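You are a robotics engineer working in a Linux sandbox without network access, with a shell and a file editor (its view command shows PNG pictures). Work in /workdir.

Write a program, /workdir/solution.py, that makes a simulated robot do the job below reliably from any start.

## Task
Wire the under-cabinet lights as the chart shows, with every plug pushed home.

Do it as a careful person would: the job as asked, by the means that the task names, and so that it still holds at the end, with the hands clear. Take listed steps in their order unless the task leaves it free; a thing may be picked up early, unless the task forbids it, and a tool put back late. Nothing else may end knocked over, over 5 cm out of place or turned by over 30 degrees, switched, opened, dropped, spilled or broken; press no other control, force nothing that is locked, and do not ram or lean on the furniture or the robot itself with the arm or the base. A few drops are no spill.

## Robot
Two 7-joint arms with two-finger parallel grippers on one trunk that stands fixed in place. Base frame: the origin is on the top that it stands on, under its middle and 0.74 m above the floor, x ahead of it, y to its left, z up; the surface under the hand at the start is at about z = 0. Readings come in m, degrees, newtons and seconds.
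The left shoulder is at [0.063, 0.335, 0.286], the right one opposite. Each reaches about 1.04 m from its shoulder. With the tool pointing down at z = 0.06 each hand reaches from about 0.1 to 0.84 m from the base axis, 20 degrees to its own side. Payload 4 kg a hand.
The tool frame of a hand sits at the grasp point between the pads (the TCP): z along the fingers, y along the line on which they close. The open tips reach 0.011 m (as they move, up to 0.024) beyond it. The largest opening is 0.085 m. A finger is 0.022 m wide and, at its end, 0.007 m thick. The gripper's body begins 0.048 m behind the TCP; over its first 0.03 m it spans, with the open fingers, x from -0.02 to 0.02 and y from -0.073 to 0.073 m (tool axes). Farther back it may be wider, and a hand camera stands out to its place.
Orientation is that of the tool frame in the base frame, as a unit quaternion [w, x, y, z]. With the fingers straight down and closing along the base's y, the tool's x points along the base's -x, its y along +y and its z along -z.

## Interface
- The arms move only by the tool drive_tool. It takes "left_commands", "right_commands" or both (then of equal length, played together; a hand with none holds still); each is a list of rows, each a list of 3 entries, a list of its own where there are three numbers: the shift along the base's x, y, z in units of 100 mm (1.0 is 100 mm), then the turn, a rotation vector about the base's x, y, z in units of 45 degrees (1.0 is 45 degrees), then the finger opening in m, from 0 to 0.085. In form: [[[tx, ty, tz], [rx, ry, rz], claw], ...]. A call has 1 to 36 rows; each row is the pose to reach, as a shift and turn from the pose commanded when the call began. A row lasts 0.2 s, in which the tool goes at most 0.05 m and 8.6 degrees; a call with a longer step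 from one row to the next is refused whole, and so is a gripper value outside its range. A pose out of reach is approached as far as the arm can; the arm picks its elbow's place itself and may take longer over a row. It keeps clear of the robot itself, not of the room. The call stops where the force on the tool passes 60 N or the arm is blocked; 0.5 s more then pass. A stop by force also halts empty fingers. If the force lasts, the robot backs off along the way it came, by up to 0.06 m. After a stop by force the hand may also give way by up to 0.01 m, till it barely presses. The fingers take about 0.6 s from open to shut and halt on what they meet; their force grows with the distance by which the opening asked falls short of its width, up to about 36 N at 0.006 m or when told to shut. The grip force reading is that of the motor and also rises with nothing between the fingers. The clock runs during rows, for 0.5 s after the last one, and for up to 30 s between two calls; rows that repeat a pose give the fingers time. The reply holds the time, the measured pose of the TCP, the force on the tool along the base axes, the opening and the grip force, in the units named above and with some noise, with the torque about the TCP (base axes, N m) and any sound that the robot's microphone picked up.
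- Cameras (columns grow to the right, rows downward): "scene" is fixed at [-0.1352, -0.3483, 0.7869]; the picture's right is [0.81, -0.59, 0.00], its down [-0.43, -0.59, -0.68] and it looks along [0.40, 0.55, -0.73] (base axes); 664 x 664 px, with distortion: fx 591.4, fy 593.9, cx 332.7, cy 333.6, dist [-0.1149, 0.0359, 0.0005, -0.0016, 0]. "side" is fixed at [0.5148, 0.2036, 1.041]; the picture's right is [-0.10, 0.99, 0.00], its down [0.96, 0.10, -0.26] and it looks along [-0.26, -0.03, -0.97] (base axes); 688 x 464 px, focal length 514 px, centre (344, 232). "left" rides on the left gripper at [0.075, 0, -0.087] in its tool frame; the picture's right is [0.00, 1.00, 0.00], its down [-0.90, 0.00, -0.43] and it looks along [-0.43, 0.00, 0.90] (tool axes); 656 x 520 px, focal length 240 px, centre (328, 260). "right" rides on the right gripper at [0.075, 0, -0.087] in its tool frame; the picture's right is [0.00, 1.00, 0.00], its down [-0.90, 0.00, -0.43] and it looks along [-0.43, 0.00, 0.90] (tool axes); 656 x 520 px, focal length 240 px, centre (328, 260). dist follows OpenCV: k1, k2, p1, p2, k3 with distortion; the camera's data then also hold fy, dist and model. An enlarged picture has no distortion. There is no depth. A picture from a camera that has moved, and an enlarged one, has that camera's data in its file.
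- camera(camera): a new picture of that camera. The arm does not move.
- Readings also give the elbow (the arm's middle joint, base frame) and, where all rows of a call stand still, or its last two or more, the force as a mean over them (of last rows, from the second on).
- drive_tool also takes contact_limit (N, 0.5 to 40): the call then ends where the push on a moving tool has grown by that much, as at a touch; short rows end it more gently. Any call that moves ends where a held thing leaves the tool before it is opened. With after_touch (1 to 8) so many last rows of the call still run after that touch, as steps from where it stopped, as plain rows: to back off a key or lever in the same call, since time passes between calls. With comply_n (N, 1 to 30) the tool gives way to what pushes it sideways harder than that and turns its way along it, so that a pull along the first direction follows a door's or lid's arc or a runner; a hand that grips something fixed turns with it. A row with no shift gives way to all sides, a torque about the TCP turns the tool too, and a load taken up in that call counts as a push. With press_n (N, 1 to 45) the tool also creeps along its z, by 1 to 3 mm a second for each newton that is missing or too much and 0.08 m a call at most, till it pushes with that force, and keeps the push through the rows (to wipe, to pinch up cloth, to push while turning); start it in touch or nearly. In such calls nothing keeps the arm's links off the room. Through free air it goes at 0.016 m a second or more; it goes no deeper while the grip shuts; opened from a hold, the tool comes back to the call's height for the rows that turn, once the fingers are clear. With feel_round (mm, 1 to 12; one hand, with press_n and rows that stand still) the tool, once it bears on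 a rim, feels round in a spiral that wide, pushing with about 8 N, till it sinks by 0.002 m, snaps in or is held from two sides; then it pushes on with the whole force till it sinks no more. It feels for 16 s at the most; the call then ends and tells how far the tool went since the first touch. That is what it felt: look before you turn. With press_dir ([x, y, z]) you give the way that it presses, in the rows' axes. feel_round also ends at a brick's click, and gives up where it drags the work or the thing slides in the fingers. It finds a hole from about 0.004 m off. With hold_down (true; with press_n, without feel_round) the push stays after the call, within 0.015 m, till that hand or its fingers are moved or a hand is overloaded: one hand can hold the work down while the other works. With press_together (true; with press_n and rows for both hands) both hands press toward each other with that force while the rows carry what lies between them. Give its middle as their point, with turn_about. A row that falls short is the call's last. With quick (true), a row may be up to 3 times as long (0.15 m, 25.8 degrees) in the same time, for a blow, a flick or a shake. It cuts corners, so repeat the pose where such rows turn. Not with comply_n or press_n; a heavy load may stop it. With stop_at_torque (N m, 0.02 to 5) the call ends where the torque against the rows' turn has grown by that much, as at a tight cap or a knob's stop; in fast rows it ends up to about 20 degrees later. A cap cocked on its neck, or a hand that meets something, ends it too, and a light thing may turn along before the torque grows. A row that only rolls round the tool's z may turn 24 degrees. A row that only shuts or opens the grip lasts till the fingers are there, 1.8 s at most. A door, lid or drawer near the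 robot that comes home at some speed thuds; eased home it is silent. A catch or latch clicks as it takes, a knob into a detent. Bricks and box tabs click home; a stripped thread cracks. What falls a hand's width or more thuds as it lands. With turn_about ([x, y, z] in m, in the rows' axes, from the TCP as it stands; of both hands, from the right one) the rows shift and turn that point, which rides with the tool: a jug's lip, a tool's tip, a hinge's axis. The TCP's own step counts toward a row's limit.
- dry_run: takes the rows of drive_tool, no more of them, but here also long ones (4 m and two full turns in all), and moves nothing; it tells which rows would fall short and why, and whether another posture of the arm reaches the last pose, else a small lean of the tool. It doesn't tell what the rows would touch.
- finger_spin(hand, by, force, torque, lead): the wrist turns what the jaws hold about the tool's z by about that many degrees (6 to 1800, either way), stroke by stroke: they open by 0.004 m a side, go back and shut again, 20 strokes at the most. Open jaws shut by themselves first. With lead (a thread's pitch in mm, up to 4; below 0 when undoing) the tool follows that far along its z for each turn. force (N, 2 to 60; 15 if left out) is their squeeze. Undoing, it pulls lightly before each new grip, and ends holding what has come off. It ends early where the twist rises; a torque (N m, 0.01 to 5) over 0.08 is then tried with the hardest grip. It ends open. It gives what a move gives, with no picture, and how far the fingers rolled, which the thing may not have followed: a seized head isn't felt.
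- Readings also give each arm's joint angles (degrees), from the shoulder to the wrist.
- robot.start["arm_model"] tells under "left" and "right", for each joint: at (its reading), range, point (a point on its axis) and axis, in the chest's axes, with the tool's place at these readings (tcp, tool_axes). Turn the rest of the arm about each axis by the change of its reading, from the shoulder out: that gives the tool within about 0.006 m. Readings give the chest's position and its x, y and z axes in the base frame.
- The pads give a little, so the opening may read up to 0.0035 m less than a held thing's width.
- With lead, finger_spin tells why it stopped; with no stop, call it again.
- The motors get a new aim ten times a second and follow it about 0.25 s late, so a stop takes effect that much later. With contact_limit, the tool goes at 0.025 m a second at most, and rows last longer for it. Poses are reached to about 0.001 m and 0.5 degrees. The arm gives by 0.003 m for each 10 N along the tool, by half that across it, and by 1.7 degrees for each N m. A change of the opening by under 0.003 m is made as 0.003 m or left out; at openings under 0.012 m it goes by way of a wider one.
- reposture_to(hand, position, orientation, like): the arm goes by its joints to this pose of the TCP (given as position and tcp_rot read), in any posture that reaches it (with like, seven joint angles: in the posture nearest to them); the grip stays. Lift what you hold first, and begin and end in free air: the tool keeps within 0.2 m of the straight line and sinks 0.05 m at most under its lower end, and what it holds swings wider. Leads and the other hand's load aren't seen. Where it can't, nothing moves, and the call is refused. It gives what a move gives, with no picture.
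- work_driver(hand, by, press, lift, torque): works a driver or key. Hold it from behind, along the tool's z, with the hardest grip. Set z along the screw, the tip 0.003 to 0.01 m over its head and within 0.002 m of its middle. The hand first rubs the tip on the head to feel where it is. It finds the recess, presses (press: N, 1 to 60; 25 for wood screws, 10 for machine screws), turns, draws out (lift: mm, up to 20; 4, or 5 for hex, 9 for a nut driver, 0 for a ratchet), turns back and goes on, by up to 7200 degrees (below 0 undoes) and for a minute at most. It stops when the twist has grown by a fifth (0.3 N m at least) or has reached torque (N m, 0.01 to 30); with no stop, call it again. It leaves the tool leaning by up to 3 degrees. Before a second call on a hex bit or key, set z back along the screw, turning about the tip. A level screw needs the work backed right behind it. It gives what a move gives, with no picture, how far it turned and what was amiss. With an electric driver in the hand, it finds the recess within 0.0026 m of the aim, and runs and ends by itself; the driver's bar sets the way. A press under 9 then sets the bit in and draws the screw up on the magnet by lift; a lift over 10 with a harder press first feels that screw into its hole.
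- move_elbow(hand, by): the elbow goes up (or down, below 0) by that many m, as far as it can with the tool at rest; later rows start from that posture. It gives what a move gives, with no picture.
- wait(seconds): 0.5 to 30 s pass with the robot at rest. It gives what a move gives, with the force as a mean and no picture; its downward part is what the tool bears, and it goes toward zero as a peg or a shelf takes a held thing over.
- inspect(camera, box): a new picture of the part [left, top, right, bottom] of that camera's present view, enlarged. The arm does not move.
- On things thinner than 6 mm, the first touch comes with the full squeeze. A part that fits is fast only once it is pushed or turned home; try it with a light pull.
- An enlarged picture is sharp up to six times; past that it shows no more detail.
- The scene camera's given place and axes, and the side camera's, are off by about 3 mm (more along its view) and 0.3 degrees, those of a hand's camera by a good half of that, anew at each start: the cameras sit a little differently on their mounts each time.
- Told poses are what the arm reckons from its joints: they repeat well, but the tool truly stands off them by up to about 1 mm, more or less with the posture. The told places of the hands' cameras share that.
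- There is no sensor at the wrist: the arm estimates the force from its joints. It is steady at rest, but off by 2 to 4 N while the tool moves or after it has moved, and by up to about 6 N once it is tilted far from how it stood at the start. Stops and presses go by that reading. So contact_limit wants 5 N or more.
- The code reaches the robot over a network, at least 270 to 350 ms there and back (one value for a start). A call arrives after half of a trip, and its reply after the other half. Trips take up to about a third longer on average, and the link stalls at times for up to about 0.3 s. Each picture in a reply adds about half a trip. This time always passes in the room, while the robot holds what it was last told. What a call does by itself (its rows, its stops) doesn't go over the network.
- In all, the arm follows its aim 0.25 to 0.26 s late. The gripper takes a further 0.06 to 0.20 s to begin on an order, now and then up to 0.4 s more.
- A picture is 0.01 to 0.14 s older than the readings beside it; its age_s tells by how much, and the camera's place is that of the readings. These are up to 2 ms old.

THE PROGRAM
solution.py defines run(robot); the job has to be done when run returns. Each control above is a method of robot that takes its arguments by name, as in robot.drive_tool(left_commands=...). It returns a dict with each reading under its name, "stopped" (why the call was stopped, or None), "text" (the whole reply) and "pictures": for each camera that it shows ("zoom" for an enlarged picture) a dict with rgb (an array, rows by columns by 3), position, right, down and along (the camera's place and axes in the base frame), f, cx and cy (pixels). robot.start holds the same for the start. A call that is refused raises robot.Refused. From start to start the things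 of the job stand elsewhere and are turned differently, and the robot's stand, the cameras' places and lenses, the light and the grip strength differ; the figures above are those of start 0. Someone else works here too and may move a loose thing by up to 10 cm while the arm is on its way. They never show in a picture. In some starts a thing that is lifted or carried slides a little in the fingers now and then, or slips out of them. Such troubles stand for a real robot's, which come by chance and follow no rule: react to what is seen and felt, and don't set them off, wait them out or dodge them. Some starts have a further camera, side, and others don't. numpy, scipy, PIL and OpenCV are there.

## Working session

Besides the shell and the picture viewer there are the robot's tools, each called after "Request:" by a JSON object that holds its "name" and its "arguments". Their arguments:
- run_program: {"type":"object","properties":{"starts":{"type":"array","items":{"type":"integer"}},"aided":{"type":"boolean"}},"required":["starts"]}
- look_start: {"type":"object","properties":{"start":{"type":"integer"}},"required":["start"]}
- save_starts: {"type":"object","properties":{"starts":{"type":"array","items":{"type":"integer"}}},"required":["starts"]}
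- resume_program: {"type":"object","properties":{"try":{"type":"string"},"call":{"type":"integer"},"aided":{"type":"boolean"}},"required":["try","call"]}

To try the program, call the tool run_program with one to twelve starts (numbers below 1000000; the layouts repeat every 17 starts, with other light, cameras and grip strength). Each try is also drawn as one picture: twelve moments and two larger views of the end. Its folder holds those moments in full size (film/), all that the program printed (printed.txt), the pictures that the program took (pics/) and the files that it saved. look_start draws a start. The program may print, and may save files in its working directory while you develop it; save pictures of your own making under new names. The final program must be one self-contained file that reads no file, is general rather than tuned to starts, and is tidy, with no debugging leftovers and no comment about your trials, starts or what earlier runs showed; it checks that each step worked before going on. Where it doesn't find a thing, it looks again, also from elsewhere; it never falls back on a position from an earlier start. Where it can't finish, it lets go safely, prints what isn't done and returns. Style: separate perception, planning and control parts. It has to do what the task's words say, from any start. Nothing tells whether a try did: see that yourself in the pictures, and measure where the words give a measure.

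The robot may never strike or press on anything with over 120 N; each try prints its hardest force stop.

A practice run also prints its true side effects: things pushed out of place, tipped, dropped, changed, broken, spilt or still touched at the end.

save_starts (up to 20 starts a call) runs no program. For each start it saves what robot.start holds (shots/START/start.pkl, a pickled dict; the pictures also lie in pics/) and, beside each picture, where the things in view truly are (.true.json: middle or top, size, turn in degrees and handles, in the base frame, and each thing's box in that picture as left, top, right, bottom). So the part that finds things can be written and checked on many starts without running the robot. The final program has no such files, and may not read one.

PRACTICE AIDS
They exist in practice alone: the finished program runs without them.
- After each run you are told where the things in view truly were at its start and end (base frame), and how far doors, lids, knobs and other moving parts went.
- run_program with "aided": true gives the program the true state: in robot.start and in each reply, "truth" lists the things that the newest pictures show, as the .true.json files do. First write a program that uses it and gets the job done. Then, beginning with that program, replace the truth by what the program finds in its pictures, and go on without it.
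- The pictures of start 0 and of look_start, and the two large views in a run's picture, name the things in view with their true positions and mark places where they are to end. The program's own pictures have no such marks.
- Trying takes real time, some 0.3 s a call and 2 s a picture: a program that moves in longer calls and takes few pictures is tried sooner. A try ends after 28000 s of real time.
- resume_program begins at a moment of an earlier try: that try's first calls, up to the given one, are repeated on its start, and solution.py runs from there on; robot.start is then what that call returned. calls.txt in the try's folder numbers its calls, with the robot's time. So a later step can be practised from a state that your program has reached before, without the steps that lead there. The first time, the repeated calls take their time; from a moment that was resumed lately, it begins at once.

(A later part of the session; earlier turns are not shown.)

```bash
cd /workdir; cat src/00_head.py src/10_geometry.py src/20_board.py
```

```text
"""Wire the under-cabinet lights as the chart shows, with every plug pushed home.

The file has four parts: geometry, perception, planning and control.
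Lengths are in metres and angles in degrees unless a name says otherwise.
"""
import itertools
from dataclasses import dataclass, field, replace

import cv2
import numpy as np
from scipy import ndimage
from scipy.spatial.transform import Rotation

# The board, in its own axes: x into the sockets, y to the left, z up from the
# table, with the origin under the controller's IN socket.
SOCKETS = {
    "DRIVER OUT": 0.3035, "DIMMER IN": 0.2225, "DIMMER OUT": 0.1845, "SINK": 0.088,
    "CONTROLLER IN": 0.0, "CONTROLLER 1": -0.038, "CONTROLLER 2": -0.076,
    "CONTROLLER 3": -0.114, "RANGE": -0.217, "PANTRY": -0.332,
}
SOCKET_HEIGHT = 0.032
SOCKET_RADIUS = 0.0033
LABEL_DEPTH, LABEL_HEIGHT = 0.013, 0.046
BOARD_FRONT, BOARD_BACK, BOARD_LEFT, BOARD_RIGHT = -0.011, 0.10, 0.43, -0.41
BOARD_TOP = 0.018

# A plug, in its own axes: x along the pin, with the origin where the pin leaves the body.
PIN_LENGTH, PIN_RADIUS = 0.010, 0.00275
BODY_LENGTH, BODY_HALF = 0.026, 0.006
SLEEVE_LENGTH, SLEEVE_RADII = 0.009, (0.0036, 0.0024)
PLUG_TAIL = BODY_LENGTH + SLEEVE_LENGTH
CORD_RADIUS, CORD_LENGTH = 0.0018, 0.406

# The gripper, in tool axes.
FINGER_REACH, FINGER_HALF_WIDTH, FINGER_THICKNESS = 0.024, 0.011, 0.007
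FULLY_OPEN, PLUG_OPENING = 0.085, 0.019
LOW_TIPS, HIGH_TIPS = 0.002, 0.0048  # over the table; the high ones pass over a cord
FINGERS_IN_VIEW = 0.14  # slope in a hand camera's picture below which the open fingers begin


# =============================================================================
# Geometry
# =============================================================================

UP = np.array([0.0, 0.0, 1.0])
FINGERS_DOWN = np.diag([-1.0, 1.0, -1.0])


def wrap(angle):
    return (angle + 180.0) % 360.0 - 180.0


def unit(vector):
    return vector / np.maximum(np.linalg.norm(vector, axis=-1, keepdims=True), 1e-12)


def turn(heading=0.0, roll=0.0, pitch=0.0):
    """Axes that head so, are rolled about that heading, and then raise their x by pitch."""
    return Rotation.from_euler("ZXY", [heading, roll, -pitch], degrees=True).as_matrix()


def turn_angles(axes):
    heading, roll, dip = Rotation.from_matrix(axes).as_euler("ZXY", degrees=True)
    return np.array([heading, roll, -dip])


@dataclass(frozen=True)
class Frame:
    """A place and three axes (the columns of `axes`)."""
    origin: np.ndarray
    axes: np.ndarray

    def __matmul__(self, other):
        return Frame(self.point(other.origin), self.axes @ other.axes)

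    def inverse(self):
        return Frame(-self.origin @ self.axes, self.axes.T)

    def point(self, local):
        return self.origin + np.asarray(local, float) @ self.axes.T

    def local(self, point):
        return (np.asarray(point, float) - self.origin) @ self.axes

    def shifted(self, shift):
        return Frame(self.origin + shift, self.axes)

    def at_height(self, height):
        return Frame(np.array([self.origin[0], self.origin[1], height]), self.axes)

    def nudged(self, step):
        """This frame moved by step[:3] and turned by step[3:] (radians), in its own axes."""
        return self @ Frame(np.asarray(step[:3], float), Rotation.from_rotvec(step[3:]).as_matrix())

    @property
    def heading(self):
        return np.degrees(np.arctan2(self.axes[1, 0], self.axes[0, 0]))


def frame(origin, heading=0.0, roll=0.0, pitch=0.0):
    return Frame(np.array(origin, float), turn(heading, roll, pitch))


def tool_frame(origin, heading=0.0, roll=0.0, pitch=0.0):
    """A tool pose: fingers down, the camera behind, leaning forward by pitch."""
    return Frame(np.array(origin, float), turn(heading, roll, pitch) @ FINGERS_DOWN)


def tool_angles(pose):
    return turn_angles(pose.axes @ FINGERS_DOWN)


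def angle_between(first, second):
    return np.degrees(Rotation.from_matrix(first.axes.T @ second.axes).magnitude())


def interpolate(start, end, step, spin=0.0, turn_step=8.0):
    """Tool poses from start (left out) to end; spin adds whole turns about the vertical."""
    angles = tool_angles(start)
    change = wrap(tool_angles(end) - angles) + [spin, 0.0, 0.0]
    shift = end.origin - start.origin
    count = int(max(1, np.ceil(np.linalg.norm(shift) / step), np.ceil(np.abs(change).sum() / turn_step)))
    return [tool_frame(start.origin + shift * share, *(angles + change * share))
            for share in np.arange(1, count + 1) / count]


@dataclass(frozen=True)
class View:
    """A picture with its camera (axes: right, down, along). Pixel centres are whole numbers."""
    rgb: np.ndarray
    camera: Frame
    focal: np.ndarray
    centre: np.ndarray
    distortion: tuple = ()

    @staticmethod
    def of(picture):
        axes = np.column_stack([picture["right"], picture["down"], picture["along"]])
        camera = Frame(np.array(picture["position"], float), Rotation.from_matrix(axes).as_matrix())
        return View(np.asarray(picture["rgb"]), camera,
                    np.array([picture["f"], picture.get("fy", picture["f"])], float),
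                    np.array([picture["cx"], picture["cy"]], float) - 0.5,
                    tuple(picture.get("dist", ())))

    @property
    def size(self):
        return np.array(self.rgb.shape[1::-1])

    def project(self, points):
        local = self.camera.local(points)
        flat = local[..., :2] / np.maximum(local[..., 2:], 1e-4)
        if any(self.distortion):
            k1, k2, p1, p2, k3 = self.distortion[:5]
            x, y = np.clip(flat[..., 0], -1.2, 1.2), np.clip(flat[..., 1], -1.2, 1.2)
            r2 = x * x + y * y
            gain = 1 + r2 * (k1 + r2 * (k2 + r2 * k3))
            flat = np.stack([x * gain + 2 * p1 * x * y + p2 * (r2 + 2 * x * x),
                             y * gain + p1 * (r2 + 2 * y * y) + 2 * p2 * x * y], axis=-1)
        return flat * self.focal + self.centre

    def shows(self, pixels, margin=0.0):
        return np.all((pixels >= margin) & (pixels <= self.size - 1 - margin), axis=-1)

    def sample(self, points):
        """The colours at a grid of points in space, and which of them lie in the picture."""
        pixels = np.clip(self.project(points), -9999, 9999).astype(np.float32)
        colours = cv2.remap(self.rgb, pixels[..., 0], pixels[..., 1], cv2.INTER_LINEAR)
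        return colours.astype(np.float32), self.shows(pixels, 1.0)


def plane_grid(origin, across, down, columns, rows):
    """Points origin + column * across + row * down, as an array of rows by columns by 3."""
    column, row = np.meshgrid(np.arange(columns), np.arange(rows))
    return origin + column[..., None] * across + row[..., None] * down


def robust_fit(misses_of, values, soft, rounds=6):
    """Makes both the misses and the values small; misses far beyond `soft` hardly count."""
    for _ in range(rounds):
        misses = misses_of(values)
        slopes = np.column_stack([(misses_of(values + step) - misses) / 1e-4 for step in 1e-4 * np.eye(len(values))])
        weighted = slopes.T / (1 + (misses / soft) ** 2)
        values = values - np.linalg.solve(weighted @ slopes + np.eye(len(values)), weighted @ misses + values)
    return values


# =============================================================================
# Perception: the board and its sockets
# =============================================================================

def socket_place(name):
    return np.array([0.0, SOCKETS[name], SOCKET_HEIGHT])


def board_evidence(views, corner, cell, shape):
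    """Maps, seen from above, of yellow print, dark housings and the brown rail."""
    grid = plane_grid(np.array([*corner, LABEL_HEIGHT]), np.array([cell / 2, 0, 0]),
                      np.array([0, cell / 2, 0]), 2 * shape[1], 2 * shape[0])
    total, count = np.zeros((*shape, 3), np.float32), np.zeros((*shape, 1), np.float32)
    for view in views:
        colours, seen = view.sample(grid)
        red, green, blue = np.moveaxis(colours, -1, 0)
        low, high = np.minimum(red, green), np.maximum(red, green)
        yellow = (low - blue) / (low + 20) - 1.5 * np.maximum((high - low) / (high + 20) - 0.08, 0)
        yellow = np.clip((yellow - 0.12) / 0.2, 0, 1) * (low > 90)
        dark = colours.max(axis=-1) < 115
        brown = (red > 1.15 * green) & (green > blue)
        layers = np.dstack([yellow, dark, brown]).astype(np.float32) * seen[..., None]
        layers = cv2.resize(cv2.GaussianBlur(layers, (0, 0), 0.01 / cell), shape[::-1], interpolation=cv2.INTER_AREA)
        wide = cv2.GaussianBlur(layers, (0, 0), 0.025 / cell)
        total += np.minimum(np.maximum(layers - 0.7 * wide, 0) / np.float32([0.2, 0.4, 0.4]), 1)
        count += seen[::2, ::2, None]
    return total / np.sqrt(np.maximum(count, 1))


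def find_board(views):
    """The board's pose to about a centimetre, from its labels, housings and rail, or None."""
    corner, cell, shape = np.array([-0.2, -1.1]), 0.004, (550, 400)
    evidence = board_evidence(views, corner, cell, shape)
    marks = [(0, LABEL_DEPTH, y, 1.0) for y in SOCKETS.values()]
    marks += [(1, 0.03, y, 0.4) for y in (0.39, 0.34, 0.205, -0.02, -0.095)]
    marks += [(2, BOARD_BACK, y, 0.4) for y in np.linspace(-0.35, 0.38, 6)]
    layer, depth, side, weight = np.array(marks).T
    layer, places = layer.astype(int), np.column_stack([depth, side])
    pad = 130
    padded = np.pad(np.moveaxis(evidence, -1, 0), ((0, 0), (pad, pad), (pad, pad)))
    best = (0.0, None)
    for heading in np.arange(-180, 180, 1.5):
        steps = np.round(places @ turn(heading)[:2, :2].T / cell).astype(int) + pad
        score = sum(w * padded[k, row:row + shape[0], column:column + shape[1]]
                    for k, w, (column, row) in zip(layer, weight.astype(np.float32), steps))
        row, column = np.unravel_index(score.argmax(), shape)
        if score[row, column] > best[0]:
            best = (score[row, column], np.array([*(corner + cell * np.array([column, row])), heading]))
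    if best[1] is None:
        return None

    def labels_at(pose):
        cells = (pose[:2] + places[layer == 0] @ turn(pose[2])[:2, :2].T - corner) / cell - 0.25
        return ndimage.map_coordinates(evidence[..., 0], cells.T[::-1], order=1)

    offsets = itertools.product(np.linspace(-0.006, 0.006, 7), np.linspace(-0.006, 0.006, 7), np.linspace(-2, 2, 9))
    pose = max((best[1] + offset for offset in offsets), key=lambda pose: labels_at(pose).sum())
    if np.sum(labels_at(pose) > 0.25) < 7:
        return None
    return frame([pose[0], pose[1], 0.0], pose[2])


def find_socket(view, board, name, search):
    """Where an empty socket (a dark disc in a bright ring) shows in the picture, or None."""
    cell, margin = 1e-4, 42
    half = int(search / cell) + margin
    across, down = -board.axes[:, 1] * cell, -UP * cell
    corner = board.point(socket_place(name)) - half * (across + down)
    colours, seen = view.sample(plane_grid(corner, across, down, 2 * half + 1, 2 * half + 1))
    grey = cv2.GaussianBlur(colours.mean(axis=-1), (0, 0), 1.0)
    radius = np.hypot(*np.mgrid[-margin:margin + 1, -margin:margin + 1]) * cell
    hole = radius < SOCKET_RADIUS - 0.0005
    ring = (radius > SOCKET_RADIUS + 0.0001) & (radius < SOCKET_RADIUS + 0.0006)
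    pattern = (ring / ring.sum() - hole / hole.sum()).astype(np.float32)
    score = cv2.matchTemplate(np.log(grey + 15), pattern, cv2.TM_CCORR)
    score[~ndimage.minimum_filter(seen, 2 * margin + 1)[margin:-margin, margin:-margin]] = 0
    if score.max() < 0.25:
        return None
    centre = np.array(np.unravel_index(score.argmax(), score.shape)[::-1], float) + margin
    angles = np.linspace(0, 2 * np.pi, 48, endpoint=False)
    spokes = np.column_stack([np.cos(angles), np.sin(angles)])
    steps = SOCKET_RADIUS / cell + np.arange(-9, 9, 0.25)
    terms = np.column_stack([spokes, np.ones(len(angles))])
    for _ in range(3):
        cells = centre + spokes[:, None] * steps[:, None]
        rise = np.gradient(ndimage.map_coordinates(grey, [cells[..., 1], cells[..., 0]], order=1), axis=1)
        weights = np.maximum(rise - 0.5 * rise.max(axis=1, keepdims=True), 0) + 1e-9
        rim = weights @ steps / weights.sum(axis=1)
        good = np.ones(len(rim), bool)
        for limit in (3.0, 2.0, 1.5):
            circle = np.linalg.lstsq(terms[good], rim[good], rcond=None)[0]
            good = np.abs(rim - terms @ circle) < limit
            if good.sum() < 8:
                return None
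        centre += circle[:2]
    if good.mean() < 0.7 or abs(circle[2] * cell - SOCKET_RADIUS) > 0.0005:
        return None
    return view.project(corner + centre[0] * across + centre[1] * down)


class Calibration:
    """How a hand's camera truly sits on its mount, and where that arm finds the board.

    Both are fitted to all the sockets that the camera has seen so far.
    """
    SPREAD = np.array([0.002] * 3 + [0.003] * 3 + [0.01, 0.01, 1.0])

    def __init__(self, board):
        self.rough_board = board
        self.values = np.zeros(9)
        self.sightings = []

    @property
    def board(self):
        return self._board(self.values)

    def _board(self, values):
        return self.rough_board @ frame([values[6], values[7], 0.0], values[8])

    def corrected(self, view):
        return replace(view, camera=view.camera.nudged(self.values[:6]))

    def add(self, told_view, name, pixel):
        ray = (pixel - told_view.centre) / told_view.focal
        self.sightings.append((told_view.camera, socket_place(name), ray))

    def _misses(self, values):
        board, misses = self._board(values), []
        for camera, place, ray in self.sightings:
            local = camera.nudged(values[:6]).local(board.point(place))
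            misses.append(local[:2] - ray * local[2])
        return np.array(misses)

    def solve(self):
        """Fits anew, and tells how many sightings agree with the fit."""
        if not self.sightings:
            return 0
        for soft in (30.0, 3.0):
            self.values = self.SPREAD * robust_fit(lambda scaled: self._misses(scaled * self.SPREAD).ravel() / 0.0002,
                                                   self.values / self.SPREAD, soft, rounds=3)
        return int(np.sum(np.linalg.norm(self._misses(self.values), axis=1) < 0.001))


def nearest_on_ray(view, pixel, point):
    """The point of a pixel's ray that lies nearest to the given point."""
    ray = unit(view.camera.axes @ np.append((pixel - view.centre) / view.focal, 1.0))
    return view.camera.origin + ray * np.dot(point - view.camera.origin, ray)
```

```bash
cd /workdir; cat src/30_plug.py src/50_chart.py src/70_hand.py
```

```text
# =============================================================================
# Perception: the exact pose of one plug
# =============================================================================

def box_corners(xs, ys, zs):
    return np.array(list(itertools.product(xs, ys, zs)))


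def rings(*sections):
    angles = np.linspace(0, 2 * np.pi, 24, endpoint=False)
    return np.array([[x, r * np.cos(a), r * np.sin(a)] for x, r in sections for a in angles])


PLUG_PARTS = {
    "body": box_corners((-BODY_LENGTH, 0.0), (-BODY_HALF, BODY_HALF), (-BODY_HALF, BODY_HALF)),
    "sleeve": rings((-BODY_LENGTH, SLEEVE_RADII[0]), (-PLUG_TAIL, SLEEVE_RADII[1])),
    "pin": rings((0.0, PIN_RADIUS), (0.0065, PIN_RADIUS), (0.008, 0.0023), (0.0093, 0.0014), (PIN_LENGTH, 0.0002)),
}


def depth_inside(hull, pixels):
    """How far pixels lie within a convex outline (below zero outside it)."""
    sides = unit(np.roll(hull, -1, axis=0) - hull)
    inward = np.column_stack([-sides[:, 1], sides[:, 0]])
    return np.min(pixels @ inward.T - np.sum(hull * inward, axis=1), axis=1)


def hull_order(pixels):
    return cv2.convexHull(pixels.astype(np.float32), returnPoints=False).ravel()


def plug_outline(view, pose, hidden_by=(), parts=PLUG_PARTS):
    """Points (plug axes) on a plug's outline, their outward normals, and which are the pin's."""
    scale = view.focal[0] / view.camera.local(pose.origin)[2]
    hulls, samples = {}, {}
    for name in parts:
        corners = PLUG_PARTS[name]
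        pixels = view.project(pose.point(corners))
        order = hull_order(pixels)
        hulls[name] = pixels[order]
        ring = np.append(order, order[0])
        sides = np.diff(pixels[ring], axis=0)
        run = np.append(0, np.cumsum(np.linalg.norm(sides, axis=1)))
        at = np.arange(0.5, run[-1], 0.0006 * scale)
        side = np.searchsorted(run, at) - 1
        share = ((at - run[side]) / (run[side + 1] - run[side]))[:, None]
        points = corners[ring[side]] * (1 - share) + corners[ring[side + 1]] * share
        samples[name] = points, unit(sides[side])[:, ::-1] * [1, -1]
    blockers = [pixels[hull_order(pixels)] for pixels in map(view.project, hidden_by)]
    kept = []
    for name, (points, normals) in samples.items():
        pixels = view.project(pose.point(points))
        free = view.shows(pixels, 2.0)
        for hull in [hull for other, hull in hulls.items() if other != name] + blockers:
            free &= depth_inside(hull, pixels) < -0.0004 * scale
        if name == "sleeve":
            free &= (points[:, 0] > -PLUG_TAIL + 0.0003) | (np.abs(points[:, 1]) > CORD_RADIUS)
        kept.append((points[free], normals[free], np.full(free.sum(), name == "pin")))
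    return [np.concatenate(column) for column in zip(*kept)]


class EdgeImage:
    """Tells how strongly a picture changes from plug to background across an outline."""

    def __init__(self, view, colour, near):
        self.view = view
        self.scale = view.focal[0] / view.camera.local(near)[2]
        blur = max(0.7, 0.00012 * self.scale)
        shades = cv2.GaussianBlur(view.rgb.astype(np.float32), (0, 0), blur) / np.float32(np.percentile(view.rgb[::8, ::8], 70) + 20)
        self.sign = 1.0 if colour == "black" else -1.0
        self.channel = 2 if colour == "black" else 0
        self.slopes = [cv2.Sobel(shades, cv2.CV_32F, dx, 1 - dx, scale=np.hypot(blur, 1.0) / 8) for dx in (1, 0)]

    def strength(self, pixels, normals, on_pin):
        """Pixels come as rows, one row for each outline point."""
        x, y = np.moveaxis(np.clip(pixels, -99, 9999).astype(np.float32), -1, 0)
        slope_x, slope_y = (cv2.remap(slope, x, y, cv2.INTER_LINEAR) for slope in self.slopes)
        across = slope_x * normals[:, None, :1] + slope_y * normals[:, None, 1:]
        along = slope_y * normals[:, None, :1] - slope_x * normals[:, None, 1:]
        painted = self.sign * across[..., self.channel] - 0.5 * np.abs(along[..., self.channel])
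        metal = np.abs(across).max(axis=-1) - 0.5 * np.abs(along).max(axis=-1)
        return np.maximum(np.where(on_pin[:, None], metal, painted), 0)


@dataclass
class PlugFit:
    pose: Frame
    body_match: float
    end_match: float

    @property
    def match(self):
        return (self.body_match + self.end_match) / 2


def fit_plug(edges, guess, expected, spread, searches, hidden_by=(), parts=PLUG_PARTS):
    """Fits the plug's outline to the picture's edges, starting from guess.

    `spread` is how far the pose may be from `expected` (metres and radians, plug axes).
    """
    view, scale = edges.view, edges.scale
    tolerance = max(0.6, 0.00015 * scale)
    middle = Frame(np.array([-BODY_LENGTH / 2, 0.0, 0.0]), np.eye(3))
    anchor, to_front = expected @ middle, middle.inverse()
    offset = anchor.inverse() @ guess @ middle
    values = np.concatenate([offset.origin, Rotation.from_matrix(offset.axes).as_rotvec()]) / spread

    def pose_of(values):
        return anchor.nudged(values * spread) @ to_front

    for search in searches:
        points, normals, on_pin = plug_outline(view, pose_of(values), hidden_by, parts)
        if len(points) < 12:
            return PlugFit(guess, 0.0, 0.0)
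        pixels = view.project(pose_of(values).point(points))
        steps = np.linspace(-1, 1, 81) * max(search * scale, 2.5)
        strength = edges.strength(pixels[:, None] + normals[:, None] * steps[:, None], normals, on_pin)
        peaks = (strength == ndimage.maximum_filter1d(strength, 5, axis=1)) & (np.abs(steps) < steps[-1])
        favoured = np.minimum(strength, 0.1 + 0.2 * strength) * peaks * (1 - 0.6 * (steps / steps[-1]) ** 2)
        best = favoured.argmax(axis=1)
        found = (strength * peaks)[np.arange(len(best)), best] > np.where(on_pin, 0.015, 0.03)
        targets = np.sum(pixels * normals, axis=1) + steps[best]

        def misses(values):
            return np.sum(view.project(pose_of(values).point(points)) * normals, axis=1) - targets

        values = robust_fit(lambda values: 0.5 * misses(values)[found] / tolerance, values,
                            soft=max(0.5, 0.125 * steps[-1] / tolerance), rounds=4)
    matched = found & (np.abs(misses(values)) < 2.5 * tolerance)
    on_body = (points[:, 0] >= -BODY_LENGTH - 1e-6) & ~on_pin
    return PlugFit(pose_of(values), matched[on_body].sum() / max(on_body.sum(), 1),
                   matched[~on_body].sum() / max((~on_body).sum(), 1))


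def fit_lying_plug(edges, guess):
    """The pose of a plug on the table, where it may rest on a cord."""
    spread = np.array([0.01, 0.01, 0.0006, 0.05, 0.05, 0.3])
    return fit_plug(edges, guess, guess, spread, (0.004, 0.003, 0.002, 0.001, 0.0005))


def finger_blocks(tool, width):
    """The corners of both fingertips, with a margin."""
    xs, zs = (-FINGER_HALF_WIDTH, FINGER_HALF_WIDTH), (-0.03, FINGER_REACH)
    return [tool.point(box_corners(xs, (side * width / 2, side * 0.03), zs)) for side in (-1, 1)]


def fit_held_plug(view, colour, tool, expected):
    """The pose of the plug between the fingers, where it may have slid or swivelled, or None."""
    edges, hidden_by = EdgeImage(view, colour, expected.origin), finger_blocks(tool, 2 * BODY_HALF)
    searches = (0.003, 0.002, 0.001, 0.0005)
    best = fit_plug(edges, expected, expected, np.array([0.003, 0.0007, 0.001, 0.01, 0.04, 0.01]), searches, hidden_by)
    if min(best.body_match, best.end_match) < 0.7:
        spread = np.array([0.006, 0.0007, 0.003, 0.01, 0.2, 0.01])
        for slide, pitch in itertools.product((0.0, 0.005, -0.005, 0.01, -0.01), (0, 15, -15)):
            guess = expected @ frame([slide - BODY_LENGTH / 2, 0, 0], pitch=pitch) @ frame([BODY_LENGTH / 2, 0, 0])
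            fit = fit_plug(edges, guess, expected, spread, searches, hidden_by)
            best = fit if fit.match > best.match + 0.05 else best
    return best if best.match > 0.45 else None


# =============================================================================
# Perception: the chart
# =============================================================================

@dataclass(frozen=True)
class Link:
    """One line of the chart: a lead of that colour between two sockets."""
    colour: str
    ends: tuple

    @property
    def place(self):
        return np.mean([SOCKETS[end] for end in self.ends])

    def __str__(self):
        return f"{self.colour} lead from {self.ends[0]} to {self.ends[1]}"


def read_chart():
    return [Link("black", ("DRIVER OUT", "DIMMER IN")), Link("black", ("DIMMER OUT", "CONTROLLER IN")),
            Link("white", ("CONTROLLER 3", "SINK")), Link("white", ("CONTROLLER 1", "RANGE")),
            Link("white", ("CONTROLLER 2", "PANTRY"))]


# =============================================================================
# Control: one hand
# =============================================================================

class Setback(Exception):
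    """A step did not work out, and has to be planned anew from a fresh look."""


class Hand:
    """One arm with its gripper and camera."""
    ROWS_A_CALL = 21

    def __init__(self, robot, side, arm, board):
        self.robot, self.side, self.arm = robot, side, arm
        self.calibration = Calibration(board)
        self.readings = robot.start
        self.opening = FULLY_OPEN
        self.wide_view = View.of(robot.start["pictures"][side])
        self.mount = self.pose.inverse() @ self.wide_view.camera

    @property
    def pose(self):
        w, x, y, z = self.readings[f"{self.side}_tcp_rot"]
        return Frame(np.array(self.readings[f"{self.side}_position"]), Rotation.from_quat([x, y, z, w]).as_matrix())

    @property
    def force(self):
        return np.array(self.readings[f"{self.side}_force"])

    @property
    def width(self):
        return self.readings[f"{self.side}_gripper_width"]

    @property
    def twist(self):
        return self.arm.twist_sign * self.readings[f"{self.side}_joint angles"][6]

    @property
    def heard_snap(self):
        return any(line.startswith("heard") and "snap" in line for line in self.readings["text"].splitlines())

    def _drive(self, base, poses, **options):
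        rows = [[((pose.origin - base.origin) / 0.1).tolist(),
                 (Rotation.from_matrix(pose.axes @ base.axes.T).as_rotvec(degrees=True) / 45).tolist(),
                 self.opening] for pose in poses]
        self.readings = self.robot.drive_tool(**{f"{self.side}_commands": rows}, **options)
        return not self.readings["stopped"] and "out of reach" not in self.readings["text"]

    def follow(self, path, **options):
        """Drives through these poses, and tells whether it came to the last."""
        base = self.pose
        poses = [pose for start, end in zip([base, *path], path) for pose in interpolate(start, end, 0.045, 0.0, 8.3)]
        for first in range(0, len(poses), self.ROWS_A_CALL):
            part = poses[first:first + self.ROWS_A_CALL]
            if not self._drive(base, part, **options):
                return False
            base = part[-1]
        return True

    def move(self, goal, step=0.02, **options):
        """Goes straight to the goal and comes to rest there."""
        return self.follow([*interpolate(self.pose, goal, step), goal], **options)

    def stay(self, rows, **options):
        return self._drive(self.pose, [self.pose] * rows, **options)

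    def ease_off(self, way):
        """Takes back a push along that way."""
        for _ in range(3):
            if -np.dot(self.force, way) > 6:
                self.stay(6, press_n=3, press_dir=way.tolist())

    def set_opening(self, opening):
        self.opening = opening
        self.stay(3)

    def travel(self, goal, then=(), opening=None):
        """Goes through free air to the goal, with the wrist wound so that the poses in `then` can follow."""
        self.opening = self.opening if opening is None else opening
        for _ in range(2):
            cost, route = plan_route(self.arm, self.pose, self.twist, goal, then)
            if np.isfinite(cost) and self.follow([*route, goal]):
                return
            self.move(self.pose.at_height(max(self.pose.origin[2], TRANSIT_HEIGHT)))
        raise Setback(f"the {self.side} hand found no way to {goal.origin.round(2)}")

    def picture(self, box=None):
        """A view as the robot tells it, enlarged to the box if there is one."""
        if box is None:
            return View.of(self.robot.camera(camera=self.side)["pictures"][self.side])
        return View.of(self.robot.inspect(camera=self.side, box=[int(round(edge)) for edge in box])["pictures"]["zoom"])

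    def picture_of(self, points, margin):
        """A view as the robot tells it, enlarged to these points and a margin round them."""
        wide = replace(self.wide_view, camera=self.pose @ self.mount)
        pixels = wide.project(np.array(points))
        border = margin * wide.focal / wide.camera.local(np.array(points))[:, 2].min()
        low, high = pixels.min(axis=0) - border, pixels.max(axis=0) + border
        half = wide.size / 2 * np.clip(np.max((high - low) / wide.size), 1 / 5, 1)
        centre = np.clip((low + high) / 2, half, wide.size - half)
        return self.picture([*(centre - half), *(centre + half)])

    def look_at(self, points, margin):
        return self.calibration.corrected(self.picture_of(points, margin))

    def look_down(self):
        """Views that together show all that lies on the near side of the fingers."""
        (width, height), centre = self.wide_view.size, self.wide_view.centre
        rows = centre[1] + FINGERS_IN_VIEW * self.wide_view.focal[1]
        columns = rows * width / height
        return [self.calibration.corrected(self.picture([left, 0, left + columns, rows]))
                for left in (0, width - columns)]

    def sight_sockets(self, told_view, names, search):
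        """Adds the sockets in the view to the calibration, and gives their pixels."""
        view, board = self.calibration.corrected(told_view), self.calibration.board
        pixels = {name: find_socket(view, board, name, search) for name in names}
        pixels = {name: pixel for name, pixel in pixels.items() if pixel is not None}
        for name, pixel in pixels.items():
            self.calibration.add(told_view, name, pixel)
        self.calibration.solve()
        return pixels

    def calibrate(self):
        name, poses = calibration_poses(self.arm, self.calibration.board)
        names = [name, *neighbours(name)]
        self.travel(poses[0], poses[1:], FULLY_OPEN)
        for pose in poses:
            self.move(pose, 0.04)
            places = self.calibration.board.point([socket_place(name) for name in names])
            self.sight_sockets(self.picture_of(places, 0.016), names, 0.012)
        return self.calibration.solve() >= 4
```

```bash
cd /workdir; cat src/40_leads.py
```

```text
# =============================================================================
# Perception: the leads on the table
# =============================================================================

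COLOURS = ("black", "white")


@dataclass(eq=False)
class Plug:
    """A plug, loose or in a socket. `doubts` tells how much speaks against each other plug as its mate."""
    colour: str
    pose: Frame
    socket: str = None
    mate: "Plug" = None
    cord: np.ndarray = None
    doubts: dict = field(default_factory=dict)
    mishaps: int = 0

    @property
    def middle(self):
        return self.pose.point([-BODY_LENGTH / 2, 0.0, 0.0])

    @property
    def tail(self):
        return self.pose.point([-PLUG_TAIL, 0.0, 0.0])

    @property
    def certainty(self):
        return min((doubt for other, doubt in self.doubts.items() if other is not self.mate), default=np.inf)

    def lies_like(self, other):
        return np.linalg.norm(self.middle - other.middle) < 0.014 and angle_between(self.pose, other.pose) < 35


def patch(xs, ys, z, step=0.001):
    """A grid of points on a level rectangle."""
    columns, rows = (int(round((high - low) / step)) + 1 for low, high in (xs, ys))
    return plane_grid(np.array([xs[0], ys[0], z]), np.array([step, 0, 0]), np.array([0, step, 0]), columns, rows)


class TableMap:
    """The table before the board as seen from one place: how white and how black each cell is."""
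    CELL, HEIGHT = 0.001, 0.004

    def __init__(self, views, board, pillars, centre=(-0.21, 0.0), reach=(0.24, 0.66)):
        self.views, self.board = views, board
        self.low = np.array(centre[:2]) - reach
        columns, rows = np.ceil(np.array(reach) / self.CELL).astype(int) * 2
        self.grid = plane_grid(board.point([*self.low, self.HEIGHT]), board.axes[:, 0] * self.CELL,
                               board.axes[:, 1] * self.CELL, columns, rows)
        self.seen = np.zeros((rows, columns), bool)
        self.layers = {colour: np.zeros((rows, columns), np.float32) for colour in COLOURS}
        for view in views:
            self._paint(view, pillars)

    def _paint(self, view, pillars):
        colours, seen = view.sample(self.grid)
        local = view.camera.local(self.grid)
        seen &= local[..., 1] < FINGERS_IN_VIEW * local[..., 2]
        seen &= self.board.local(self.grid)[..., 0] < BOARD_FRONT - 0.002
        sight = self.grid[..., :2] - view.camera.origin[:2]
        for centre, radius in pillars:
            offset = centre - view.camera.origin[:2]
            share = np.clip(sight @ offset / np.maximum(np.sum(sight ** 2, axis=-1), 1e-9), 0, 1)
            seen &= np.linalg.norm(sight * share[..., None] - offset, axis=-1) > radius
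        if seen.sum() < 100:
            return
        table = np.median(colours[seen], axis=0)
        shade = colours / table
        tint = (shade[..., 0] - shade[..., 2]) / (shade[..., 0] + shade[..., 2] + 0.1)
        neutral = max((table[2] - table[0]) / (table[2] + table[0]), 0.1)
        whiteness = np.clip((shade[..., 0] - 1.08) / 0.4, 0, 1) * np.clip(2.5 * tint / neutral - 0.3, 0, 1)
        self.layers["white"][seen] = whiteness[seen]
        self.layers["black"][seen] = np.clip((0.68 - shade[..., 2]) / 0.25, 0, 1)[seen]
        self.seen |= seen

    def cells(self, points):
        """Where points in space show in the map (column, row), parallax included."""
        eye = self.views[0].camera.origin
        flat = eye + (points - eye) * (self.HEIGHT - eye[2]) / (points[..., 2:] - eye[2])
        return (self.board.local(flat)[..., :2] - self.low) / self.CELL

    def points(self, cells, height):
        """The points at that height which show in these cells."""
        eye = self.views[0].camera.origin
        cells = np.asarray(cells, float)
        flat = self.board.point(np.concatenate([self.low + cells * self.CELL,
                                                np.full_like(cells[..., :1], self.HEIGHT)], axis=-1))
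        return eye + (flat - eye) * (height - eye[2]) / (self.HEIGHT - eye[2])

    def read(self, layer, cells, outside=0.0):
        return ndimage.map_coordinates(layer, np.moveaxis(cells, -1, 0)[::-1], order=1, cval=outside)

    def at(self, layer, points, outside=0.0):
        return self.read(layer, self.cells(points), outside)

    def view_of(self, point):
        """The picture that has this point farthest from its borders."""
        return max(self.views, key=lambda view: np.min(view.size / 2 - np.abs(view.project(point) - view.size / 2)))

    def clutter(self, plug=None, cord=None):
        """Which cells hold something other than that plug and that cord."""
        taken = (np.maximum(self.layers["white"], self.layers["black"]) > 0.7).astype(np.uint8)
        if plug is not None:
            half = BODY_HALF + 0.002
            corners = box_corners((-BODY_LENGTH - 0.002, 0.002), (-half, half), (-BODY_HALF, BODY_HALF))
            outline = cv2.convexHull(np.int32(np.round(self.cells(plug.pose.point(corners)))))
            cv2.fillConvexPoly(taken, outline, 0)
            ends = self.cells(plug.pose.point([[PIN_LENGTH - 0.002, 0, 0], [0.002 - PLUG_TAIL, 0, 0]]))
            cv2.polylines(taken, [np.int32(np.round(ends))], False, 0, 11)
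        if cord is not None:
            cv2.polylines(taken, [np.int32(np.round(self.cells(cord)))], False, 0, 9)
        return cv2.morphologyEx(taken, cv2.MORPH_OPEN, np.ones((2, 2), np.uint8)).astype(np.float32)


def plug_patterns(cell):
    """For each heading: a pattern that answers to a whole plug, and one that covers its body."""
    half = int(0.032 / cell)
    row, column = np.mgrid[-2 * half - 0.5:2 * half + 1, -2 * half - 0.5:2 * half + 1] * cell / 2
    zones = [((-0.012, 0.012), (0.0, 0.005), 1.0), ((-0.012, 0.012), (0.011, 0.015), -0.4),
             ((-0.028, -0.014), (0.0, 0.0025), 0.3), ((-0.027, -0.019), (0.007, 0.011), -0.2),
             ((0.026, 0.031), (0.0, 0.004), -0.2), ((0.018, 0.023), (0.005, 0.009), -0.2)]
    for heading in np.arange(0.0, 360.0, 10.0):
        cos, sin = np.cos(np.radians(heading)), np.sin(np.radians(heading))
        x, y = column * cos + row * sin, np.abs(row * cos - column * sin)
        masks = [((x > xs[0]) & (x < xs[1]) & (y >= ys[0]) & (y < ys[1])).astype(np.float32) for xs, ys, _ in zones]
        masks = [cv2.resize(mask, None, fx=0.5, fy=0.5, interpolation=cv2.INTER_AREA) for mask in masks]
        yield heading, sum(mask * (zone[2] / mask.sum()) for mask, zone in zip(masks, zones)), masks[0] / masks[0].sum()


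def plug_merit(table, colour, fit):
    """How well a fit explains the picture: its outline, a cord at its tail, and a bare pin at its front."""
    def shade(layer, xs, half=0.001):
        return table.at(table.layers[layer], fit.pose.point(patch(xs, (-half, half), 0.0))).max(axis=0).mean()

    merit = fit.body_match + fit.end_match + shade(colour, (-0.042, -0.029), 0.002)
    if colour == "black":
        return merit + 0.5 * shade("white", (0.004, 0.008)) - 0.5 * shade("black", (0.005, 0.009), 0.0)
    return merit + 0.5 - 0.7 * shade("white", (0.013, 0.018), 0.002)


def find_loose_plugs(table, colour, seated=()):
    """All plugs of that colour that lie in the map, the clearest first."""
    layer = cv2.resize(table.layers[colour], None, fx=0.5, fy=0.5, interpolation=cv2.INTER_AREA)
    score, headings = np.zeros_like(layer), np.zeros_like(layer)
    for heading, whole, body in plug_patterns(2 * table.CELL):
        answer = cv2.filter2D(layer, -1, whole, borderType=cv2.BORDER_CONSTANT)
        answer *= cv2.filter2D(layer, -1, body, borderType=cv2.BORDER_CONSTANT) > 0.55
        headings[answer > score] = heading
        score = np.maximum(score, answer)
    rows, columns = np.nonzero((score == ndimage.maximum_filter(score, 5)) & (score > 0.5))
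    rated = []
    for index in np.argsort(-score[rows, columns])[:16]:
        row, column = rows[index], columns[index]
        middle = table.points(2 * np.array([column, row]) + 0.5, BODY_HALF)
        edges = EdgeImage(table.view_of(middle), colour, middle)
        for flip in (0, 180):
            guess = frame(middle, table.board.heading + headings[row, column] + flip) @ frame([BODY_LENGTH / 2, 0, 0])
            fit = fit_lying_plug(edges, guess)
            if fit.body_match > 0.45:
                rated.append((plug_merit(table, colour, fit), Plug(colour, fit.pose)))
    plugs = []
    for merit, plug in sorted(rated, key=lambda entry: -entry[0]):
        if merit > 2.0 and not any(overlap(table, plug, other) for other in [*plugs, *seated]):
            plugs.append(plug)
    return plugs


def overlap(table, plug, other):
    """Whether the bodies of two plugs show in the same place."""
    spine = patch((-BODY_LENGTH + 0.004, -0.004), (0.0, 0.0), 0.0, 0.002)[0]
    first, second = table.cells(plug.pose.point(spine)), table.cells(other.pose.point(spine))
    return np.linalg.norm(first[:, None] - second, axis=-1).min() * table.CELL < 0.006


class CordTracer:
    """Follows a cord from a plug through the map, keeping all smooth ways open at crossings."""
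    STEP, BEAM, HOPELESS = 4.0, 500, 120.0
    BENDS = np.radians([0, 4, -4, 8, -8, 13, -13, 19, -19, 27, -27, 36, -36])

    def __init__(self, table, colour):
        self.table = table
        own = table.layers[colour]
        other = table.layers["white" if colour == "black" else "black"]
        likeness = np.clip(cv2.GaussianBlur(own, (0, 0), 1.0) / 0.85, 0, 1)
        covered = cv2.dilate(other, np.ones((3, 3), np.uint8))
        self.toll = np.where(table.seen, 4.0 * (1 - likeness) ** 2 * (1 - 0.85 * covered), 0.5).astype(np.float32)

    def _exit(self, plug):
        """Where and which way the cord leaves a plug in the map, and how much longer its droop makes it look."""
        tail, middle = self.table.cells(plug.tail), self.table.cells(plug.middle)
        foot = self.table.cells(plug.tail * [1, 1, 0] + CORD_RADIUS * UP)
        droop = np.dot(foot - tail, unit(tail - middle)) * self.table.CELL - (plug.tail[2] - CORD_RADIUS) ** 2 / 0.11
        return tail, np.arctan2(*(tail - middle)[::-1]), droop

    def trace(self, plug, others):
        """(cost, the cord's points) for each other plug that the cord may end at, and under None for no end."""
        tail, angle, droop = self._exit(plug)
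        places = tail + np.linspace(-2, 2, 5)[:, None] * [-np.sin(angle), np.cos(angle)]
        angles, bends, costs = np.full(5, angle), np.zeros(5), np.zeros(5)
        history, endings = [(places, np.arange(5))], {}
        exits = [self._exit(other) for other in others]
        stride = self.STEP * self.table.CELL
        for count in range(1, int((CORD_LENGTH + 0.05) / stride)):
            parents = np.repeat(np.arange(len(places)), len(self.BENDS))
            new_bends = np.tile(self.BENDS, len(places))
            angles = angles[parents] + new_bends
            strides = self.STEP * np.column_stack([np.cos(angles), np.sin(angles)])
            places = places[parents] + strides
            tolls = self.table.read(self.toll, np.stack([places, places - strides / 2]), 0.5).mean(axis=0)
            costs = costs[parents] + tolls + (new_bends / 0.3) ** 2 + ((new_bends - bends[parents]) / 0.3) ** 2
            order = np.argsort(costs)
            keys = np.round(np.column_stack([places / 1.5, angles % (2 * np.pi) / 0.14])[order]) @ [1e7, 1e3, 1]
            keep = order[np.sort(np.unique(keys, return_index=True)[1])[:self.BEAM]]
            places, angles, bends, costs = places[keep], angles[keep], new_bends[keep], costs[keep]
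            history.append((places, parents[keep]))
            if count * stride < CORD_LENGTH:
                endings[None] = (costs.min(), count, costs.argmin())
            for other, (end, end_angle, end_droop) in zip(others, exits):
                spread = 0.008 if plug.socket or other.socket else 0.005
                misfit = ((count * stride - droop - end_droop - CORD_LENGTH) / spread) ** 2
                totals = (costs + min(misfit, 12 + 0.1 * misfit, 50) + np.sum((places - end) ** 2, axis=1) / 4
                          + 10 * (1 + np.cos(angles - end_angle)))
                if totals.min() < endings.get(other, (self.HOPELESS,))[0]:
                    endings[other] = (totals.min(), count, totals.argmin())
        return {other: (cost, self._walk_back(history, count, index)) for other, (cost, count, index) in endings.items()}

    def _walk_back(self, history, count, index):
        cells = []
        for places, parents in history[count::-1]:
            cells.append(places[index])
            index = parents[index]
        return self.table.points(np.array(cells[::-1]), CORD_RADIUS)


def pairings(plugs):
    """All ways to pair these plugs off; a plug paired with None has its mate out of sight."""
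    if not plugs:
        yield []
        return
    for mate in [None, *plugs[1:]]:
        for rest in pairings([plug for plug in plugs[1:] if plug is not mate]):
            yield [(plugs[0], mate), *rest]


def pair_off(table, plugs, earlier, expected):
    """Gives each plug its mate and cord, from the cords in the map and from what was known earlier.

    `earlier` maps a plug to its earlier self; `expected` is how many plugs there must be.
    """
    tracer = CordTracer(table, plugs[0].colour)
    traces = {plug: tracer.trace(plug, [other for other in plugs if other is not plug]) for plug in plugs}
    known = {plug: earlier[plug].doubts for plug in plugs if plug in earlier}
    still_there = set(earlier.values())

    def remembered(plug, mate):
        doubts = known.get(plug, {})
        if mate in earlier and earlier[mate] in doubts:
            return doubts[earlier[mate]]
        return min((doubt for other, doubt in doubts.items() if other not in still_there), default=0.0)

    def cost(plug, mate):
        if mate is None:
            seen = min(traces[plug][None][0], 40) + (15 if len(plugs) != expected else 60)
        else:
            seen = min(traces[a].get(b, (tracer.HOPELESS,))[0] for a, b in ((plug, mate), (mate, plug)))
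        return seen + 0.2 * min(remembered(plug, mate), 80)

    costs = {(plug, mate): cost(plug, mate) for plug in plugs for mate in [None, *plugs] if mate is not plug}
    totals = {}
    for pairing in pairings(plugs):
        pairs = pairing + [(mate, plug) for plug, mate in pairing if mate is not None]
        total = sum(costs[pair] for pair in pairs)
        for pair in pairs:
            totals[pair] = min(total, totals.get(pair, np.inf))
    best = min(totals.values())
    for plug in plugs:
        plug.doubts = {mate: total - best for (one, mate), total in totals.items() if one is plug}
        plug.mate = min(plug.doubts, key=plug.doubts.get)
        forward, backward = traces[plug].get(plug.mate), traces.get(plug.mate, {}).get(plug)
        plug.cord = forward[1] if forward else backward[1][::-1] if backward else traces[plug][None][1]


def find_leads(table, colour, before, seated, expected):
    """The loose plugs of a colour, paired off among themselves and with the seated ones that lack a seated mate."""
    loose = find_loose_plugs(table, colour, seated)[:expected + 2]
    waiting = [plug for plug in seated if plug.colour == colour and not (plug.mate and plug.mate.socket)]
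    earlier = {plug: plug for plug in waiting}
    for plug, old in itertools.product(loose, before):
        if old.colour == colour and plug.lies_like(old) and plug not in earlier and old not in earlier.values():
            earlier[plug], plug.mishaps = old, old.mishaps
    if loose or waiting:
        pair_off(table, loose + waiting, earlier, expected + len(waiting))
    return loose


def finger_room(table, plug):
    """How high the fingertips must stay to take a loose plug, or None where it is covered or hemmed in."""
    clutter = table.clutter(plug)
    bulky = cv2.morphologyEx(clutter, cv2.MORPH_OPEN, cv2.getStructuringElement(cv2.MORPH_ELLIPSE, (7, 7)))
    ground = frame(plug.pose.origin * [1, 1, 0], plug.pose.heading)

    def area(layer, xs, ys, z=TableMap.HEIGHT):
        return np.array([table.at(layer, ground.point(patch(xs, ys, z) * [1, side, 1])).sum() for side in (1, -1)])

    other = table.layers["white" if plug.colour == "black" else "black"]
    if area(other, (-0.025, -0.003), (0.0, 0.004), 2 * BODY_HALF).sum() > 18:
        return None
    if area(bulky, (-0.027, -0.003), (0.008, 0.018)).max() > 10 or area(clutter, (-0.028, -0.001), (0.008, 0.012)).min() > 4:
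        return None
    return HIGH_TIPS if area(clutter, (-0.029, -0.001), (0.008, 0.019)).max() > 3 else LOW_TIPS


def find_cord(table, colour, point, heading):
    """The point of the cord that runs by near the given one, or None."""
    across = frame(point, heading)
    strip = patch((-0.003, 0.003), (-0.012, 0.012), 0.0)
    profile = ndimage.uniform_filter1d(table.at(table.layers[colour], across.point(strip)).mean(axis=1), 3)
    best = np.argmax(profile - 15 * np.abs(strip[:, 0, 1]))
    return across.point([0.0, strip[best, 0, 1], 0.0]) if profile[best] > 0.45 else None
```

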